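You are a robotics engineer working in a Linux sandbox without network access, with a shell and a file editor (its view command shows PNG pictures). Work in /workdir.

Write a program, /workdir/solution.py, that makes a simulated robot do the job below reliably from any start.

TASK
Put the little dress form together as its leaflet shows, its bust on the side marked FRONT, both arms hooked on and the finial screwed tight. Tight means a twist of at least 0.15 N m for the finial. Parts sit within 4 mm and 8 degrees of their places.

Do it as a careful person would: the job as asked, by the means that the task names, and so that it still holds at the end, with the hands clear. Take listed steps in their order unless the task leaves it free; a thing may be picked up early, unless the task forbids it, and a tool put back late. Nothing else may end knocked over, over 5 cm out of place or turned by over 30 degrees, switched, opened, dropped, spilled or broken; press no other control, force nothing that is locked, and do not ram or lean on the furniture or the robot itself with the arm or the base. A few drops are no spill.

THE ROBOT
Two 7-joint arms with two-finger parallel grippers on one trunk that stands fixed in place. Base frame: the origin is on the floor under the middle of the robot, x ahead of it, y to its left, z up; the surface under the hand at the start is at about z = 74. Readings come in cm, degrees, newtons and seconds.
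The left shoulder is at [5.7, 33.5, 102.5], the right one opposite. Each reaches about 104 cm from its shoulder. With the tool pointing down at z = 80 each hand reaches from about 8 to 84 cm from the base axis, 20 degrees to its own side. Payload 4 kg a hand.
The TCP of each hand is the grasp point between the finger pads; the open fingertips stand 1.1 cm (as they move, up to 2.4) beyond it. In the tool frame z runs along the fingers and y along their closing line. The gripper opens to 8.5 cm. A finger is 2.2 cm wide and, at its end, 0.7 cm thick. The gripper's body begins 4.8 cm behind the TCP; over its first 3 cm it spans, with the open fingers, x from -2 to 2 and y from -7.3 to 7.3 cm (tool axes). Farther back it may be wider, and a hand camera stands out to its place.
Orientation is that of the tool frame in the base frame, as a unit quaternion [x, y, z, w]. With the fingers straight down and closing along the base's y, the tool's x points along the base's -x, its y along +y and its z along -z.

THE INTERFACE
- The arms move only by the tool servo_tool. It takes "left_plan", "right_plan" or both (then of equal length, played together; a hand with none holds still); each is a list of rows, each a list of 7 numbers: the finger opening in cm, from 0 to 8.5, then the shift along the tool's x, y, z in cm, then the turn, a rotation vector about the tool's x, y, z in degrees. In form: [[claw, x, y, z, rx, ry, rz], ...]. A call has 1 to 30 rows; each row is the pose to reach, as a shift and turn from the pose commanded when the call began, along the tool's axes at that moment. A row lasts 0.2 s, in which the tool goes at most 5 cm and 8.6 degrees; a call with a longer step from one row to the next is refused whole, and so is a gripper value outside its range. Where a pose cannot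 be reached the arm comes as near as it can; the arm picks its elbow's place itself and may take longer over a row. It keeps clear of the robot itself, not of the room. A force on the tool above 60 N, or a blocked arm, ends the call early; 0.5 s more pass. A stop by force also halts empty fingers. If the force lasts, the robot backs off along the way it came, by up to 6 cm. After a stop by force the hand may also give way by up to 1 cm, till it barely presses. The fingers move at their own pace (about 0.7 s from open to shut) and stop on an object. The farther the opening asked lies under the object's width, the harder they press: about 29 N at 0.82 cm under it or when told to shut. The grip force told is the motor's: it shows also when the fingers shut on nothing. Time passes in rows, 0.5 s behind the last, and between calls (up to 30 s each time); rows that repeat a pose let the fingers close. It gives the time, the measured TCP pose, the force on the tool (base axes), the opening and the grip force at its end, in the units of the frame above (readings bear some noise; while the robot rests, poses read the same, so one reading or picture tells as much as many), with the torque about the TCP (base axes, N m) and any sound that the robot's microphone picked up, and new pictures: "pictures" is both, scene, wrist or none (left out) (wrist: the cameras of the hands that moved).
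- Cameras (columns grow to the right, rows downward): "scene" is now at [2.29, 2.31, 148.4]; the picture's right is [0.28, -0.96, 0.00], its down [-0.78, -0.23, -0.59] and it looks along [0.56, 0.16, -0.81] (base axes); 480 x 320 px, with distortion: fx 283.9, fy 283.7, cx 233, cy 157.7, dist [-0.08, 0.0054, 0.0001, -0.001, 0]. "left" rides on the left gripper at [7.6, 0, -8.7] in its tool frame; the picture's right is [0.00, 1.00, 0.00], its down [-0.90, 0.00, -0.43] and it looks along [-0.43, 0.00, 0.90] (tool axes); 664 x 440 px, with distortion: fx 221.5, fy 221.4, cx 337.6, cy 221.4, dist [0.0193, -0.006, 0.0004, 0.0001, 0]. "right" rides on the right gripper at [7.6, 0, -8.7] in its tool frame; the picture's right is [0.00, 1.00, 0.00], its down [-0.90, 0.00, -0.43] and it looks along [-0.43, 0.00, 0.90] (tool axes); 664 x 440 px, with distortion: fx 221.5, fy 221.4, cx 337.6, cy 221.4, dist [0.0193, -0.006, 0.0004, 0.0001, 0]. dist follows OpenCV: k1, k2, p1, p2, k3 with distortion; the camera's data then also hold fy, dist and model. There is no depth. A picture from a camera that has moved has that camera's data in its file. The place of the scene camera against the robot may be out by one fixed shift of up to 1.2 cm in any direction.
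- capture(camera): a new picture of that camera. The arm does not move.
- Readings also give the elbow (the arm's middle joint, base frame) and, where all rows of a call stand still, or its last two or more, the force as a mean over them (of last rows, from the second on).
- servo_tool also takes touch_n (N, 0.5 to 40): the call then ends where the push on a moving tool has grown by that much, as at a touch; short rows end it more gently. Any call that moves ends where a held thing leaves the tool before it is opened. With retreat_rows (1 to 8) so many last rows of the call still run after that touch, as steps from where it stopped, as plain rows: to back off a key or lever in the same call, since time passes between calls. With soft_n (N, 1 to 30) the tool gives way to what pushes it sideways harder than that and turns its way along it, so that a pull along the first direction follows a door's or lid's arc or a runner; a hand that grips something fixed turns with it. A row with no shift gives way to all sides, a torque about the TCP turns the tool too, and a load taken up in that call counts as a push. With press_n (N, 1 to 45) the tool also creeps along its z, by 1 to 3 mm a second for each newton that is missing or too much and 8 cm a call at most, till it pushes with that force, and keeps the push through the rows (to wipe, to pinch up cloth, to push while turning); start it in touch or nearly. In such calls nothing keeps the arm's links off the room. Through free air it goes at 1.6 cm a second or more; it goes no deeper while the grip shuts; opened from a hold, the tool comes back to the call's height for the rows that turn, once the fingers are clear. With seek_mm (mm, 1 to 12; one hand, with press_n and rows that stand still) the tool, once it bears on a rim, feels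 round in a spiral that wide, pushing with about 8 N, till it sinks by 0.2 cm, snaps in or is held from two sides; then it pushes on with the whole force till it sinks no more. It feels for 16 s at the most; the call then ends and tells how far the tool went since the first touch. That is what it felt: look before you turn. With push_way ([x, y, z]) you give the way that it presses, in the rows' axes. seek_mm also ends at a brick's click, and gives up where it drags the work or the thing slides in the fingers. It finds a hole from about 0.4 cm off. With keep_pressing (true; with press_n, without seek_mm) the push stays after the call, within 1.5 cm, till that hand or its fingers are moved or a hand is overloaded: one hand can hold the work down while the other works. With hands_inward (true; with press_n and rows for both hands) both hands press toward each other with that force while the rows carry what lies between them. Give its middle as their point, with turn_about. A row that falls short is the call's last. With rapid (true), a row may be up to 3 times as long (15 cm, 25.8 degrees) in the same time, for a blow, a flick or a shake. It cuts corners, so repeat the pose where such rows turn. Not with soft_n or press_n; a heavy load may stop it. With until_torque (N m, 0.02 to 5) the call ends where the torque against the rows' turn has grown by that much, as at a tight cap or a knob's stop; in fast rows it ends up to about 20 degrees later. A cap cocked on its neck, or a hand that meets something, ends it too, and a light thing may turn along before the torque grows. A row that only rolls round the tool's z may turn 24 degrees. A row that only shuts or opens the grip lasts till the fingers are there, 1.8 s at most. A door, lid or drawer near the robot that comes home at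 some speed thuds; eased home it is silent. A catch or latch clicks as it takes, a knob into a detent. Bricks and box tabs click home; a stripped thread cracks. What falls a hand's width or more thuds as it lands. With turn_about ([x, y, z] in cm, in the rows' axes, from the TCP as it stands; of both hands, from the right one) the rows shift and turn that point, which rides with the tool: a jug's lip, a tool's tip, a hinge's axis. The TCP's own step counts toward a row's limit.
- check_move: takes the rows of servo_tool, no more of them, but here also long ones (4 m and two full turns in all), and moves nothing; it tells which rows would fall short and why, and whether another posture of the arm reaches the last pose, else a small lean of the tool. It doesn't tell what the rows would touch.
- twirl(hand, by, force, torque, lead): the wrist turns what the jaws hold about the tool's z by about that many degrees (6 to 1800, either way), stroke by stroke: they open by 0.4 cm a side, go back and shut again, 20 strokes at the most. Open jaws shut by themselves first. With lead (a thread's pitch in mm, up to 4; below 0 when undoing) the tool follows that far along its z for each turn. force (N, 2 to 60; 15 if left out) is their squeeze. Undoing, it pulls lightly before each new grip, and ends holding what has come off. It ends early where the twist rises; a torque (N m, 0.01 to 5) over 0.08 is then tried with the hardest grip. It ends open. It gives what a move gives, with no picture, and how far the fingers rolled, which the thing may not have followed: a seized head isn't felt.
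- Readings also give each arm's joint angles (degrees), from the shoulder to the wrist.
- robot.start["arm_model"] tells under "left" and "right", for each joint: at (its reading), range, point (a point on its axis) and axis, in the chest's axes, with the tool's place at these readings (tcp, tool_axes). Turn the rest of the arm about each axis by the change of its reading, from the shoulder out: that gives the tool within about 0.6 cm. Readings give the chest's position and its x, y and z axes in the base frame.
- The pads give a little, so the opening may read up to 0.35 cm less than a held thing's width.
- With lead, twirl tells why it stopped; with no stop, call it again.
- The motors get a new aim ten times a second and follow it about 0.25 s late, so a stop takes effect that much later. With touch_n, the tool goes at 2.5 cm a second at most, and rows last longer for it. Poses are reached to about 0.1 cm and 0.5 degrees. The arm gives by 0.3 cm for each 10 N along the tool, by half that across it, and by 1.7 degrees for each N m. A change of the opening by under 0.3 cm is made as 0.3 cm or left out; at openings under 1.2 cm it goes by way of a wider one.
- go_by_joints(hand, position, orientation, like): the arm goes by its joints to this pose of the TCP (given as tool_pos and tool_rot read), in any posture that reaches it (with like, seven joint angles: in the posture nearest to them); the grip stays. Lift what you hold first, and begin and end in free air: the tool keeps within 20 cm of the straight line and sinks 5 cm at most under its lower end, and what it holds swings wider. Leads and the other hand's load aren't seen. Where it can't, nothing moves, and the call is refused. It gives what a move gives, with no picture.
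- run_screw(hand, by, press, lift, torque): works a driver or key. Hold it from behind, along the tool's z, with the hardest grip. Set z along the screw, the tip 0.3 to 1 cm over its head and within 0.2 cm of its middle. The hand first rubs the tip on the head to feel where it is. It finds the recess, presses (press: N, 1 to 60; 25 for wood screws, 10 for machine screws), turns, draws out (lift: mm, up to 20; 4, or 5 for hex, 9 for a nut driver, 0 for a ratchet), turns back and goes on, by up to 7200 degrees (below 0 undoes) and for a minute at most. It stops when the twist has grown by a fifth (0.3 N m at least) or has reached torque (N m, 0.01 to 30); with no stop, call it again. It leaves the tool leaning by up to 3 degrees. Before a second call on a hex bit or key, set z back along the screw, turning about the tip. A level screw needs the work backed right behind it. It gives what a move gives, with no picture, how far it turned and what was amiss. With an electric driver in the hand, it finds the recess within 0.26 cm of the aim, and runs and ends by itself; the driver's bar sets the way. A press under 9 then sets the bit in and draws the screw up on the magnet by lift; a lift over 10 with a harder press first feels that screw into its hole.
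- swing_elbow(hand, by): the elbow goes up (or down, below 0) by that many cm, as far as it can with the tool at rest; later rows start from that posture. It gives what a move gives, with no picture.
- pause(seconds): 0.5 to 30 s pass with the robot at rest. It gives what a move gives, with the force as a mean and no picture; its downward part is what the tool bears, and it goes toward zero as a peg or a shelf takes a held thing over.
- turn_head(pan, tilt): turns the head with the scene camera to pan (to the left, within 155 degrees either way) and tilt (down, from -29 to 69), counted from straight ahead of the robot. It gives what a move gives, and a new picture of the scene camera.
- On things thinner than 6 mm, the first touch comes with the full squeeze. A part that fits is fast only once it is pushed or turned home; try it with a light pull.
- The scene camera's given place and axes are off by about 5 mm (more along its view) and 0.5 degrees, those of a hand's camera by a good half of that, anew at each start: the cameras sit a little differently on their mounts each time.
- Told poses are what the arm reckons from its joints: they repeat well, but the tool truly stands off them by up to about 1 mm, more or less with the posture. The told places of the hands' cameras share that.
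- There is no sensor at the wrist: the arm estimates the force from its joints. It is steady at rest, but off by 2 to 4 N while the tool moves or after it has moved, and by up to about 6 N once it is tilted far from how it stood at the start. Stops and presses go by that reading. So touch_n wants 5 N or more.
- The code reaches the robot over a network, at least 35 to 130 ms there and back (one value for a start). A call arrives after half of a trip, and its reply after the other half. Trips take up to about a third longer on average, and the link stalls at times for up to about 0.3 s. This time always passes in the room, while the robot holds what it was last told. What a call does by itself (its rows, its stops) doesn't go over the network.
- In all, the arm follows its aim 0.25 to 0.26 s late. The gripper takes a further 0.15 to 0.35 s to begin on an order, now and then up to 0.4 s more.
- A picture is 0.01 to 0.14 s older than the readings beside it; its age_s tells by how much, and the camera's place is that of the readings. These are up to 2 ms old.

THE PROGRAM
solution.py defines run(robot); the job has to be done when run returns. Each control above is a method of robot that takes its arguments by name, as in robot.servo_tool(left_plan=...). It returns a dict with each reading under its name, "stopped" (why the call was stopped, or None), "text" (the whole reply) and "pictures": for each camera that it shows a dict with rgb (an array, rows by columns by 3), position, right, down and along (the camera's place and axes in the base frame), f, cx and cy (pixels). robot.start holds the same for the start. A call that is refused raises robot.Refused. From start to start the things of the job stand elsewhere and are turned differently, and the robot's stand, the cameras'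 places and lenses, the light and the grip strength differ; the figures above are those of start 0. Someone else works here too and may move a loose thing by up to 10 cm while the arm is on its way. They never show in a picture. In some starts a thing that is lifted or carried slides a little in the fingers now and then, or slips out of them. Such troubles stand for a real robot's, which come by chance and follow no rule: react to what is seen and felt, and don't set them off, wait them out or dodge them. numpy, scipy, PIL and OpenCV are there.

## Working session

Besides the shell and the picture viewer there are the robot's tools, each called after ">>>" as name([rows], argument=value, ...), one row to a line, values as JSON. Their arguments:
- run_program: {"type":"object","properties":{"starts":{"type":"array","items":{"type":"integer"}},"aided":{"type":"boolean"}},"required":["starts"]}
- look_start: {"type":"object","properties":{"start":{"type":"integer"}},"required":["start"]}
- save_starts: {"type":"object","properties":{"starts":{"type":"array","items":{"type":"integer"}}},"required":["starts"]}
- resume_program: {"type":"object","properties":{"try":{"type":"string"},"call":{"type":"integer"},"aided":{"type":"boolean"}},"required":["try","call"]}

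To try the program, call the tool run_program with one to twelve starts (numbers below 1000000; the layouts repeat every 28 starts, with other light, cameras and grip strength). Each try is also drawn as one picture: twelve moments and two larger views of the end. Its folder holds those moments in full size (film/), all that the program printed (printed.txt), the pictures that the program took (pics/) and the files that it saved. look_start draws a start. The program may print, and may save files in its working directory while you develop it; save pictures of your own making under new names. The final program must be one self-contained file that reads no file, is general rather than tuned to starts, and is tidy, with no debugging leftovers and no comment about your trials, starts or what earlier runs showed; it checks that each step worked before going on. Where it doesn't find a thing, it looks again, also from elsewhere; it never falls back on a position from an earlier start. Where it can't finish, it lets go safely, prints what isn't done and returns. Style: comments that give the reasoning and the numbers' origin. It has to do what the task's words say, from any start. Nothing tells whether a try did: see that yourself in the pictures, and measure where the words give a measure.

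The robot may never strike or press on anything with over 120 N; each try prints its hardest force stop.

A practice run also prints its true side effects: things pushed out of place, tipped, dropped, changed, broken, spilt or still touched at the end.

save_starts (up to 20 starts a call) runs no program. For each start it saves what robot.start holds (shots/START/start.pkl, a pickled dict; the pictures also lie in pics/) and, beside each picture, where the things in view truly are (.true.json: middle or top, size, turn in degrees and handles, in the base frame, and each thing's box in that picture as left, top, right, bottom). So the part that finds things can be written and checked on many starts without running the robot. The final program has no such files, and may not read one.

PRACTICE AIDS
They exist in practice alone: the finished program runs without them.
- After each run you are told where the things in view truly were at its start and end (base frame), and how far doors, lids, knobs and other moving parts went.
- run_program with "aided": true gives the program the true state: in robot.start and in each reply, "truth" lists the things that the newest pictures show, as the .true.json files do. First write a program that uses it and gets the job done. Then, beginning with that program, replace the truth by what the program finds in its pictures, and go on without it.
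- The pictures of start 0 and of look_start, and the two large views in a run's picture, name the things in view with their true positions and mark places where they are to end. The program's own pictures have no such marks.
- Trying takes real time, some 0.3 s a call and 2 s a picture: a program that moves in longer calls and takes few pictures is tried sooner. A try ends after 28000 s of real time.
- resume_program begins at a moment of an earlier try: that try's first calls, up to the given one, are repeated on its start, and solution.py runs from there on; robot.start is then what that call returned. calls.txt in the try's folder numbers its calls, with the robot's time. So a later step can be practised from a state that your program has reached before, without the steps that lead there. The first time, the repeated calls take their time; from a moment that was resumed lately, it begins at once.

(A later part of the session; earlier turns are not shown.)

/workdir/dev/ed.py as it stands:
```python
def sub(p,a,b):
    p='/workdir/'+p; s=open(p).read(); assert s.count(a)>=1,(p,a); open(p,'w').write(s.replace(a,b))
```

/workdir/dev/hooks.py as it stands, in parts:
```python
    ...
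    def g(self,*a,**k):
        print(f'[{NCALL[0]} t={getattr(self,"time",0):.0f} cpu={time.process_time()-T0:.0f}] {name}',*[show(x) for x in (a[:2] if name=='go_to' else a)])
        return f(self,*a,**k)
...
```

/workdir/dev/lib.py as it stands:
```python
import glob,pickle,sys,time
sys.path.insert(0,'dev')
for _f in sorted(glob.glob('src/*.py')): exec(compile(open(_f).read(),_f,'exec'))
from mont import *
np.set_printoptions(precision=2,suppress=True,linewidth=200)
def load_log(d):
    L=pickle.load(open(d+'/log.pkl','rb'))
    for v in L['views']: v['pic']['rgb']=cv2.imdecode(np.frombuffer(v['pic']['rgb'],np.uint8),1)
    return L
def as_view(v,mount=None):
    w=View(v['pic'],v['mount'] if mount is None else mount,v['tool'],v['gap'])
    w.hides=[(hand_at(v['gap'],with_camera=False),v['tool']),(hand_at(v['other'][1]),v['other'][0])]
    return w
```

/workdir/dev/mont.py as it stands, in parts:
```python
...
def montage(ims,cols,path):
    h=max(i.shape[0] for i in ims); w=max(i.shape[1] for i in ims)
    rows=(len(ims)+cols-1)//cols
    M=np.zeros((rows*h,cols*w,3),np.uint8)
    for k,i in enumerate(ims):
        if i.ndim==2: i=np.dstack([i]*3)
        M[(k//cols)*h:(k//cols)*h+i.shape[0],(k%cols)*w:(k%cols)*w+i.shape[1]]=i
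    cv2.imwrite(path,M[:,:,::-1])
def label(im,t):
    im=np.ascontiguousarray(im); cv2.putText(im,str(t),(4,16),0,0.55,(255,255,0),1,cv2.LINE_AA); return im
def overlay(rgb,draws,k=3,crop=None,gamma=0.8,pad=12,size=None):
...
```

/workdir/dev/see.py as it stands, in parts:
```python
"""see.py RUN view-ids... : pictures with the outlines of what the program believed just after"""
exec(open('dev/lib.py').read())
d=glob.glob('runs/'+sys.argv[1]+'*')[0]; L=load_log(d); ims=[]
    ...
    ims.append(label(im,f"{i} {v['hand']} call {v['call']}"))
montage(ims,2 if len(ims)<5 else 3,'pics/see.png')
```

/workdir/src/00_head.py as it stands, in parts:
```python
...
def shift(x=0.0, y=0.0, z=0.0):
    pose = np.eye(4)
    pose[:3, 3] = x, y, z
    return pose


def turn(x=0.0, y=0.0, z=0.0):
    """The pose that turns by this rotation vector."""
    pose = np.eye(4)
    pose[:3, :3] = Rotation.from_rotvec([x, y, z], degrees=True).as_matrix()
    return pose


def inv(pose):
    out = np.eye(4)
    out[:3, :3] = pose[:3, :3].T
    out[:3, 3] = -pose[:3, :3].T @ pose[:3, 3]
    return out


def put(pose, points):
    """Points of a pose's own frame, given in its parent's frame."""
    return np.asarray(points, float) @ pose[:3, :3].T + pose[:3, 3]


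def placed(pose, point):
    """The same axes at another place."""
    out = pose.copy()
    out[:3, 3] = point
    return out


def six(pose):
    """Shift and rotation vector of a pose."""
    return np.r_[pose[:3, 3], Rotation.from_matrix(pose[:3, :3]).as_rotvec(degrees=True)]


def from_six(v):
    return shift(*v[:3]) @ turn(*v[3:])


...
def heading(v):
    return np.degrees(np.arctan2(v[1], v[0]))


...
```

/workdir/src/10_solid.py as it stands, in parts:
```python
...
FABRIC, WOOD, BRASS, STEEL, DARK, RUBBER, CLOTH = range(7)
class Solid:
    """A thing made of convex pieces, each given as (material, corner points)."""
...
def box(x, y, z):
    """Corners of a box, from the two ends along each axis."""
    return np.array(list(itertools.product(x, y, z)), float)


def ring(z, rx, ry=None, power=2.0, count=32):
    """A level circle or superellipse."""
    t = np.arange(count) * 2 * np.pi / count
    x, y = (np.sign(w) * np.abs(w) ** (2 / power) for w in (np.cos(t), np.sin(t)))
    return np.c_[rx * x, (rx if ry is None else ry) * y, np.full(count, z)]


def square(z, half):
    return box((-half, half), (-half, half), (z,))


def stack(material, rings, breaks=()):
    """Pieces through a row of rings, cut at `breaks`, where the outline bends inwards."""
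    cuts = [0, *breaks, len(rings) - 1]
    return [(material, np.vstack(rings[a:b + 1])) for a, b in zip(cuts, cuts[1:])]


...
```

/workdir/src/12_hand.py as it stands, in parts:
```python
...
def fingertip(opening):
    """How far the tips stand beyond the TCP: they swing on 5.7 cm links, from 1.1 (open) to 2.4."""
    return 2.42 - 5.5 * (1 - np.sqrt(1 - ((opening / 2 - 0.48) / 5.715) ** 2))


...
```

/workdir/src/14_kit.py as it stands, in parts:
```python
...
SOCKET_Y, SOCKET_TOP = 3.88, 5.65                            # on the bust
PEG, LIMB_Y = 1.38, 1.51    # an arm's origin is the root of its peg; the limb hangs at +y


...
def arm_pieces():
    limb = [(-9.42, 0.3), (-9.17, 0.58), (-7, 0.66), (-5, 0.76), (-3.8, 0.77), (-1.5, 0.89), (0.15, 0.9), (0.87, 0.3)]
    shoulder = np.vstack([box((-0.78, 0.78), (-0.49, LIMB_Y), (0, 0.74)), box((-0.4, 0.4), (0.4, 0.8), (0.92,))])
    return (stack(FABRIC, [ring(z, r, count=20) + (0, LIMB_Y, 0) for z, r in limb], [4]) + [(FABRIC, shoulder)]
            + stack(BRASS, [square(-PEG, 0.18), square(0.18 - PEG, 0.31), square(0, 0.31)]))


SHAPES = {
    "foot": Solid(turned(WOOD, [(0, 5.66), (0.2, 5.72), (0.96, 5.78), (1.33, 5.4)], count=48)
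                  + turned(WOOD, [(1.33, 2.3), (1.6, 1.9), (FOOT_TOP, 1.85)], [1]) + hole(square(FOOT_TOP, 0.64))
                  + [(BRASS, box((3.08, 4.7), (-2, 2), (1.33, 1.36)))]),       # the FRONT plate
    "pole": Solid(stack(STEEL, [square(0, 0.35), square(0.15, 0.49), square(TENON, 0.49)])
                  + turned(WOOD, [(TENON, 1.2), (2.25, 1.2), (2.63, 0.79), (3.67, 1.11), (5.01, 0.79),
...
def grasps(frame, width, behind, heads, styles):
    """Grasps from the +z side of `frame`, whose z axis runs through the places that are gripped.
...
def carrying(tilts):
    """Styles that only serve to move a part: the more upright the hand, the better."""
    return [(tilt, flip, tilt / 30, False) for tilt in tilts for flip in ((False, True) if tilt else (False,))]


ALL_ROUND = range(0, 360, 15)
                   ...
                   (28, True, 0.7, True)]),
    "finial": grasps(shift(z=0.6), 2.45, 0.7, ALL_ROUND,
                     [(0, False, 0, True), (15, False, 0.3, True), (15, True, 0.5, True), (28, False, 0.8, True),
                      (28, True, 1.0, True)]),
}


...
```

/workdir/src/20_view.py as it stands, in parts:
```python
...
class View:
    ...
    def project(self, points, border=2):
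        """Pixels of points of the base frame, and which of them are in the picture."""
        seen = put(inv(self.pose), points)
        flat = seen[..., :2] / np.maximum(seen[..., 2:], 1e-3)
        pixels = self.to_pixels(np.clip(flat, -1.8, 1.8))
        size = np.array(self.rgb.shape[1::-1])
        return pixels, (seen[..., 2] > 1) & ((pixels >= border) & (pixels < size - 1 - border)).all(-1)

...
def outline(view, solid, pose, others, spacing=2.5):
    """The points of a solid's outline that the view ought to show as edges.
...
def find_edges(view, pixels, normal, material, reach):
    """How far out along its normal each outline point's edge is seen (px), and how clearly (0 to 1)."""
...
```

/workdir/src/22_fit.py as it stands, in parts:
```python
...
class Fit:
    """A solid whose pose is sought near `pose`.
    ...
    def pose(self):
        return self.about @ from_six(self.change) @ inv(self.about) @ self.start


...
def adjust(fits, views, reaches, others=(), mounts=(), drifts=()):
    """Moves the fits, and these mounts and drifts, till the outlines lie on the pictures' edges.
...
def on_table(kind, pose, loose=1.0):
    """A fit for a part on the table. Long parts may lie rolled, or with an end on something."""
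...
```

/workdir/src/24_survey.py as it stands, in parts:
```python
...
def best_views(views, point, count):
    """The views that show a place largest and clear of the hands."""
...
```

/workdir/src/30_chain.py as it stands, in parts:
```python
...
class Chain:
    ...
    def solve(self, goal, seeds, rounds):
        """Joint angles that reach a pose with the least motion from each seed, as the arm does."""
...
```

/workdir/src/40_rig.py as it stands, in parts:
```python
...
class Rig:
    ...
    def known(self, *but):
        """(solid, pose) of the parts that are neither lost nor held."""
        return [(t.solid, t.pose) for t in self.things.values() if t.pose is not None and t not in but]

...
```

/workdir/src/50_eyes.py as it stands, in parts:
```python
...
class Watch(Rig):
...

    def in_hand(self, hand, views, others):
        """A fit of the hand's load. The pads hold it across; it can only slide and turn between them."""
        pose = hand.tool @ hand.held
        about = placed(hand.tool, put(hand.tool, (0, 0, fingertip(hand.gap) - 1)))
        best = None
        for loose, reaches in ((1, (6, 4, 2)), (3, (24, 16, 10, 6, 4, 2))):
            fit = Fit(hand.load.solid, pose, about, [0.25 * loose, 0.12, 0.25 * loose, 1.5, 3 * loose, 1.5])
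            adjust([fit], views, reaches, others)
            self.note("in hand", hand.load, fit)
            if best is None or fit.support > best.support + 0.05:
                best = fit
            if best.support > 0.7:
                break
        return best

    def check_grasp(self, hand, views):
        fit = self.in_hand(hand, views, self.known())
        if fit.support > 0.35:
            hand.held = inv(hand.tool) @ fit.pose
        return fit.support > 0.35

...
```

```bash
cd /workdir; grep -o "grasp_force[^,]*" runs/018_start12/calls.txt | sort | uniq -c | sort -rn | head -5; tail -3 runs/018_start12/calls.txt | cut -c1-400
cat > t.py <<'EOF'
exec(open('dev/lib.py').read())
L=load_log('runs/013_start12')
def arm(p):
    limb=[(-9.42, 0.3), (-9.17, 0.58), (-7, 0.66), (-5, 0.76), (-3.8, 0.77), (-1.5, p[0]), (p[1], p[2]), (p[3], p[4])]
    sh=np.array([(s*p[5],y,z) for s in(-1,1) for y,z in((p[6],0),(p[6],p[7]),(p[8],p[9]),(p[10],p[11]),(p[10],0))])
    return (stack(FABRIC, [ring(z, r, count=20) + (0, p[12], 0) for z, r in limb], [4]) + [(FABRIC, sh)]
            + stack(BRASS, [square(-p[14], 0.18), square(0.18 - p[14], p[13]), square(0, p[13])]))
P=np.array([.89,.15,.9,.87,.3,.77,-.49,.72,.5,.92,1.55,.72,1.51,.31,1.38]); P0=P.copy()
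groups=[]
for ids in ((9,),(10,11),(12,13),(14,15),(16,17),(21,),(22,23),(24,25),(26,27),(28,29),(30,31)):
    vs=[as_view(L['views'][i]) for i in ids]; v=L['views'][ids[-1]]
    fs=[f for f in L['fits'] if f['view']==ids[-1] and f['kind']=='arm']
    T=fs[-1]['pose']; oth=[(SHAPES[n.split()[0]],p) for n,p in v['known'].items() if p is not None]
    groups.append([ids,vs,T,oth,T.copy()])
for it,reach in enumerate((6,5,4,4,3,3,3,2,2,2)):
    S=Solid(arm(P)); DV=[[(b[1]-a[1])/1e-3 for a,b in zip(arm(P),arm(P+1e-3*e))] for e in np.eye(len(P))]
    N=len(P)+12*len(groups); H=np.zeros((N,N)); g=np.zeros(N); st=[]
    for gi,(ids,vs,T,oth,T0) in enumerate(groups):
        for vi,v in enumerate(vs):
            f=outline(v,S,T,oth,spacing=1.5); X=put(T,f[:,:3]); u=v.project(X)[0]; off,w=find_edges(v,u,f[:,3:5],f[:,5],reach)
            v.draw=[(u,u+f[:,3:5]*off[:,None],w)]
            Y=put(inv(v.pose),X); nn=f[:,3:5]; gc=v.focus[0]*np.c_[nn/Y[:,2:],-(nn*Y[:,:2]).sum(1)/Y[:,2]**2]; go=gc@v.pose[:3,:3].T@T[:3,:3]
            J=np.zeros((len(f),N)); o=len(P)+12*gi
            J[:,o:o+6]=np.c_[go,np.radians(np.cross(f[:,:3],go))]
            if vi: J[:,o+6:o+12]=-np.c_[gc,np.radians(np.cross(Y,gc))]
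            for k in np.unique(f[:,6]).astype(int):
                r=f[:,6]==k; a=f[r,7].astype(int); b=f[r,8].astype(int); t=f[r,9:10]
                for j in range(len(P)): J[r,j]=((DV[j][k][a]*(1-t)+DV[j][k][b]*t)*go[r]).sum(1)
            W=w/(1+(off/(reach*.25))**2)**2; H+=J.T@(J*W[:,None]); g+=J.T@(W*off); st+=list(abs(off[w>.5]))
        sg=np.array([.1,.1,.1,1,1,8,.06,.06,.06,.05,.05,.05]); i=np.arange(o,o+12); H[i,i]+=sg**-2; g[i]-=sg**-2*np.r_[six(inv(T0)@T),vs[-1].drift]
    i=np.arange(len(P)); s=0.06 if it>2 else 1e-4; H[i,i]+=s**-2; g[i]-=s**-2*(P-P0)
    d=np.linalg.solve(H,g); P+=d[:len(P)]
    for gi,G in enumerate(groups):
        o=len(P)+12*gi; G[2]=G[2]@from_six(d[o:o+6]); G[1][-1].drift+=d[o+6:o+12]
    print(reach,np.median(st).round(2),np.mean(np.array(st)<1).round(2))
print(P.round(2).tolist())
for G in groups: print(G[0],six(inv(G[4])@G[2]),round(heading(G[2][:3,0]),1))
ims=[]
for G in groups[1:4]+groups[6:9]:
    for i,v in zip(G[0],G[1]):
        c=v.project(put(G[2],[(0,.8,0)]))[0][0]; r=int(221*2.6/np.linalg.norm(put(G[2],(0,.8,0))-v.pose[:3,3]))
        x0,y0=np.maximum(0,c-r).astype(int); ims.append(label(overlay(v.rgb,[(a[::2],b[::2],c[::2]) for a,b,c in v.draw],crop=(x0,y0,x0+2*r,y0+2*r),size=(400,400)),i))
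montage(ims,4,'pics/see.png')
EOF
python3 t.py
```

```text
707 1463.8 s servo_tool
708 1468.2 s servo_tool
709 1470.3 s servo_tool
6 0.44 0.8
5 0.29 0.88
4 0.27 0.9
4 0.27 0.91
3 0.23 0.94
3 0.23 0.94
3 0.22 0.94
2 0.21 0.97
2 0.22 0.97
2 0.22 0.97
[0.89, 0.18, 0.86, 0.88, 0.31, 0.75, -0.46, 0.7, 0.51, 0.9, 1.57, 0.75, 1.51, 0.29, 1.36]
(9,) [-0.01  0.03 -0.05 -0.21  1.02  0.36] -90.1
(10, 11) [-0.15 -0.01  0.02  0.07 -0.06 -4.96] 85.8
(12, 13) [-0.09  0.1  -0.07  0.13  0.47 -5.32] 84.3
(14, 15) [-0.04  0.03 -0.01 -0.06  0.41 -3.19] -2.6
(16, 17) [-0.03  0.02 -0.02  0.01  0.27 -2.73] -2.7
(21,) [-0.02  0.02 -0.06 -0.17  0.84  1.6 ] -73.3
(22, 23) [-0.04 -0.01  0.03  0.01 -0.51  0.51] -89.4
(24, 25) [ 0.02  0.06  0.04  0.37 -0.46  0.53] -89.4
(26, 27) [ 0.02  0.    0.02  0.07 -0.27  0.68] -179.9
(28, 29) [ 0.03  0.    0.03  0.02 -0.28  1.95] -178.7
(30, 31) [ 0.03  0.    0.04 -0.   -0.22  1.83] -178.8
```

View /workdir/pics/see.png

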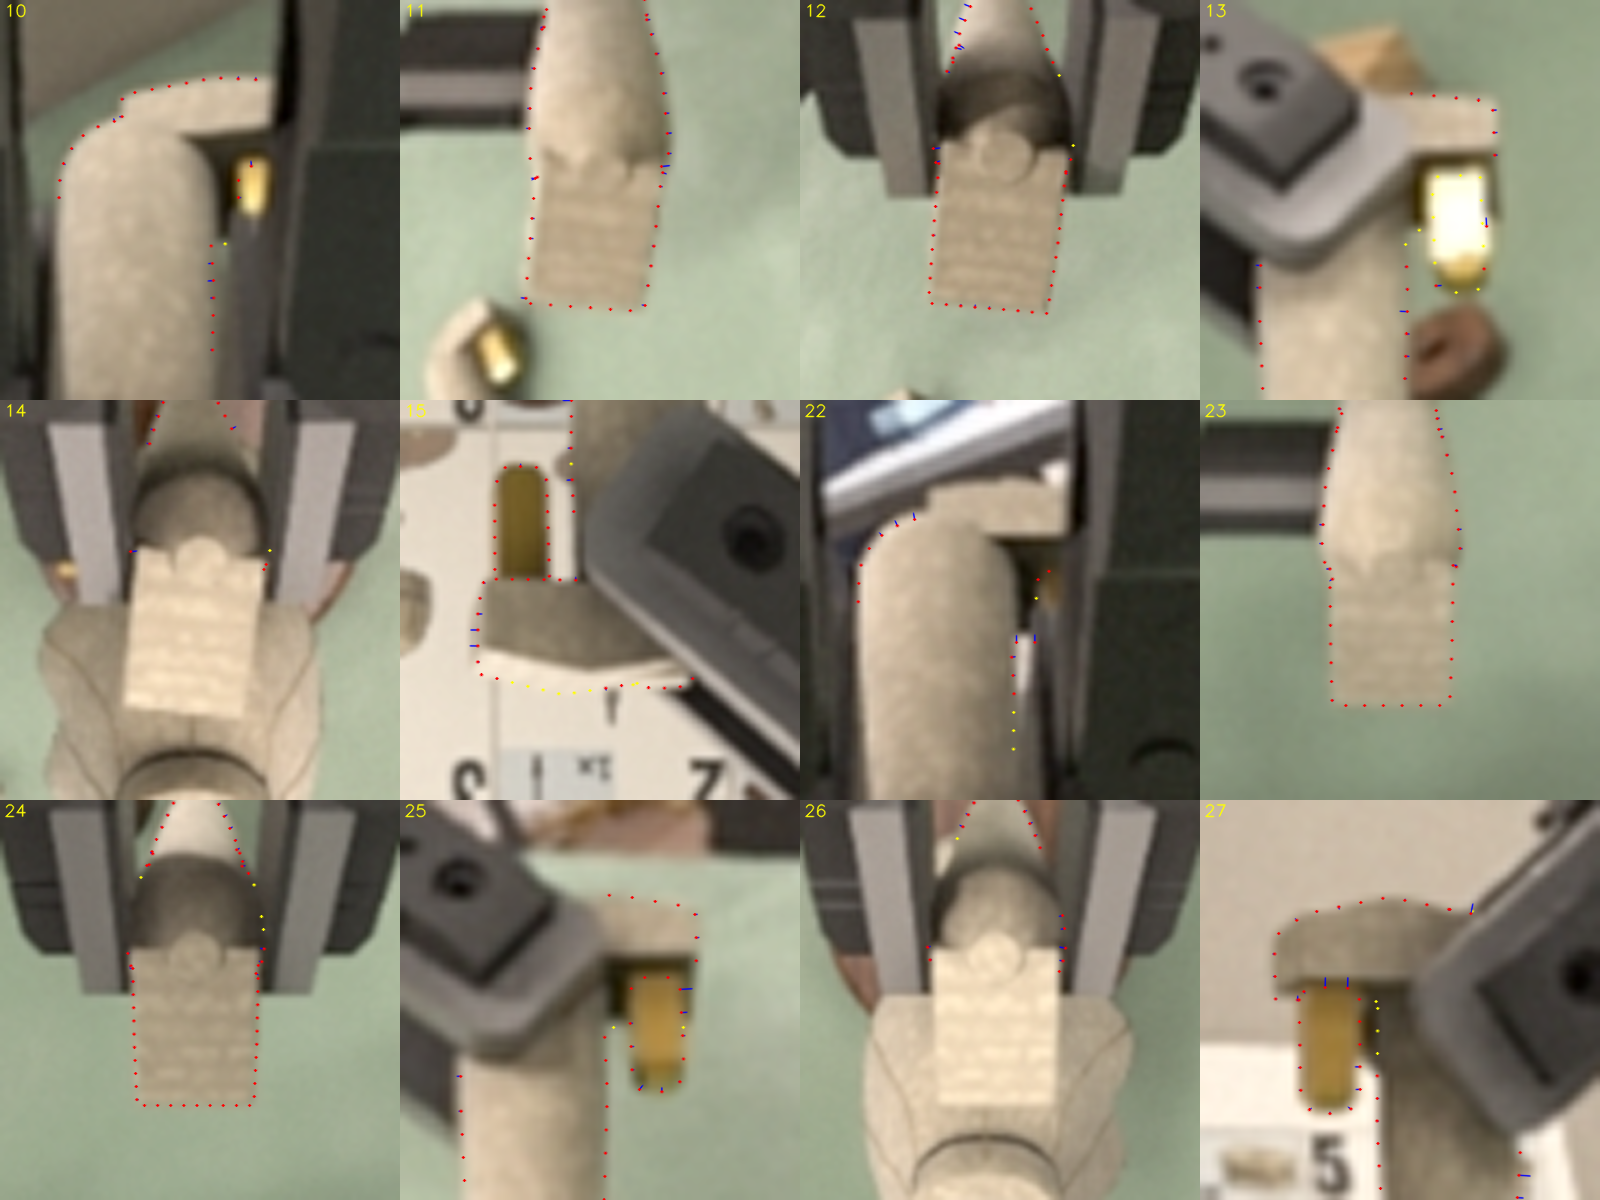

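```bash
cd /workdir; python3 - <<'EOF'
exec(open('dev/ed.py').read())
# ---- kit
sub('src/14_kit.py','PEG, LIMB_Y = 1.38, 1.51    # an arm\'s origin is the root of its peg; the limb hangs at +y\n',
'''PEG, LIMB_Y = 1.36, 1.51    # an arm's origin is the root of its peg; the limb hangs at +y
THREAD, PITCH = 0.61, 0.1   # the finial meets its thread this far over the cap, and sinks so much a turn
''')
sub('src/14_kit.py','''(-1.5, 0.89), (0.15, 0.9), (0.87, 0.3)]
    shoulder = np.vstack([box((-0.78, 0.78), (-0.49, LIMB_Y), (0, 0.74)), box((-0.4, 0.4), (0.4, 0.8), (0.92,))])
''','''(-1.5, 0.89), (0.18, 0.87), (0.88, 0.3)]
    shoulder = np.vstack([box((-0.75, 0.75), (-0.46, 1.57), (0, 0.72)), box((-0.75, 0.75), (0.51,), (0.9,))])
''')
sub('src/14_kit.py','square(0.18 - PEG, 0.31), square(0, 0.31)','square(0.18 - PEG, 0.29), square(0, 0.29)')
sub('src/14_kit.py','''    "finial": grasps(shift(z=0.6), 2.45, 0.7, ALL_ROUND,
                     [(0, False, 0, True), (15, False, 0.3, True), (15, True, 0.5, True), (28, False, 0.8, True),
                      (28, True, 1.0, True)]),
}
''','''    # With the camera on top the last joint is in mid-range, which leaves it room for the strokes.
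    "finial": grasps(shift(z=0.75), 2.45, 0.9, ALL_ROUND, [(15, True, 0, True), (24, True, 0.6, True)] + carrying((0, 20))),
    # The foot is only ever held still, by its boss, with the hand low enough to pass under the hip.
    "foot": grasps(shift(z=1.65), 3.7, -0.3, ALL_ROUND, [(62, True, 0, False), (69, True, 0.2, False), (55, True, 0.4, False)]),
}
''')
# ---- eyes
sub('src/50_eyes.py','''    def in_hand(self, hand, views, others):
        """A fit of the hand's load. The pads hold it across; it can only slide and turn between them."""
        pose = hand.tool @ hand.held
        about = placed(hand.tool, put(hand.tool, (0, 0, fingertip(hand.gap) - 1)))
        best = None
        for loose, reaches in ((1, (6, 4, 2)), (3, (24, 16, 10, 6, 4, 2))):
            fit = Fit(hand.load.solid, pose, about, [0.25 * loose, 0.12, 0.25 * loose, 1.5, 3 * loose, 1.5])
''','''    def in_hand(self, hand, views, others, roll=1.0):
        """A fit of the hand's load. The pads hold it across: it can slide and turn between them,
        and roll about its own z by some `roll` degrees."""
        pose = hand.tool @ hand.held
        about = hand.tool @ shift(z=fingertip(hand.gap) - 1) @ turn(y=np.degrees(np.arctan2(*hand.held[[0, 2], 2])))
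        best = None
        for loose, reaches in ((1, (6, 4, 3, 2)), (3, (24, 16, 10, 6, 4, 2))):
            fit = Fit(hand.load.solid, pose, about, [0.25 * loose, 0.12, 0.25 * loose, 1.5, 3 * loose, roll])
''')
sub('src/50_eyes.py','''        fit = self.in_hand(hand, views, self.known())
        if fit.support > 0.35:''','''        """Measures how the load sits in the hand. An arm is round, and rolls as the fingers shut."""
        fit = self.in_hand(hand, views, self.known(), 8.0 if hand.load.kind == "arm" and len(views) > 1 else 1.5)
        if fit.support > 0.35:''')
EOF
cat > t.py <<'EOF'
exec(open('dev/lib.py').read())
# bust and foot: right and reversed hypothesis
for run in ('012','013','011'):
    L=load_log(glob.glob(f'runs/{run}_start12')[0])
    for f in L['fits']:
        if f['kind']=='bust' and f['what'] in('load','recheck','host') and f['support']>.4:
            ids=[f['view']] if f['what']=='recheck' else [f['view']-1,f['view']]
            vs=[as_view(L['views'][i]) for i in ids]; v=L['views'][ids[-1]]
            oth=[(SHAPES[n.split()[0]],p) for n,p in v['known'].items() if p is not None and n!='bust']
            r=[]
            for a in(0,180):
                p=f['pose']@turn(z=a); fit=Fit(SHAPES['bust'],p,p,(.15,.15,.1,1,1,2)); adjust([fit],vs,(4,3,2),oth,drifts=[x.drift for x in vs[1:]]); r.append((round(fit.support,2),fit.seen))
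                for x in vs: x.drift[:]=0
            print(run,f['what'],ids,r)
    if run!='013':
        vs=[as_view(v,L['views'][12]['mount'] if L['views'][12]['hand']==v['hand'] else None) for v in L['views'][:10]]
        S=L['states'][min(L['states'])]; vs=[as_view(v,S['hands'][v['hand']]['mount']) for v in L['views'][:10]]
        for n in('bust','foot'):
          for sel in (vs,best_views(vs,S['things'][n][0][:3,3],3)):
            r=[]
            for a in(0,180):
                fit=on_table(n,S['things'][n][0]@turn(z=a)); adjust([fit],sel,(4,3,2),[(SHAPES[m.split()[0]],p[0]) for m,p in S['things'].items() if m!=n and p[0] is not None]); r.append((round(fit.support,2),fit.seen))
            print('survey',n,len(sel),r)
EOF
python3 t.py 2>&1 | sed 's/np.float64//g'
```

```text
012 recheck [10] [((0.64), 41), ((0.62), 31)]
012 recheck [36] [((0.71), 264), ((0.64), 258)]
012 recheck [37] [((0.71), 170), ((0.61), 168)]
012 recheck [56] [((0.55), 8), ((0.55), 8)]
012 recheck [57] [((0.86), 77), ((0.68), 79)]
012 recheck [65] [((0.78), 185), ((0.79), 179)]
012 load [67, 68] [((0.69), 394), ((0.63), 393)]
012 load [69, 70] [((0.66), 391), ((0.62), 391)]
012 load [71, 72] [((0.67), 392), ((0.63), 392)]
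012 load [73, 74] [((0.67), 390), ((0.63), 390)]
012 load [75, 76] [((0.68), 396), ((0.64), 395)]
survey bust 10 [((0.76), 571), ((0.63), 573)]
survey bust 3 [((0.79), 356), ((0.7), 351)]
survey foot 10 [((0.92), 1260), ((0.74), 1242)]
survey foot 3 [((0.96), 532), ((0.73), 546)]
013 load [0, 1] [((0.64), 397), ((0.6), 393)]
013 load [2, 3] [((0.67), 392), ((0.62), 391)]
013 load [4, 5] [((0.66), 389), ((0.61), 390)]
013 host [6, 7] [((0.81), 251), ((0.7), 251)]
013 host [14, 15] [((0.67), 322), ((0.57), 320)]
013 host [16, 17] [((0.66), 335), ((0.55), 333)]
013 host [26, 27] [((0.71), 237), ((0.57), 237)]
013 host [28, 29] [((0.69), 258), ((0.53), 255)]
013 host [30, 31] [((0.69), 258), ((0.53), 258)]
011 recheck [10] [((0.73), 41), ((0.59), 31)]
survey bust 10 [((0.77), 573), ((0.64), 570)]
survey bust 3 [((0.78), 354), ((0.7), 348)]
survey foot 10 [((0.91), 1273), ((0.73), 1265)]
survey foot 3 [((0.96), 530), ((0.74), 544)]
```

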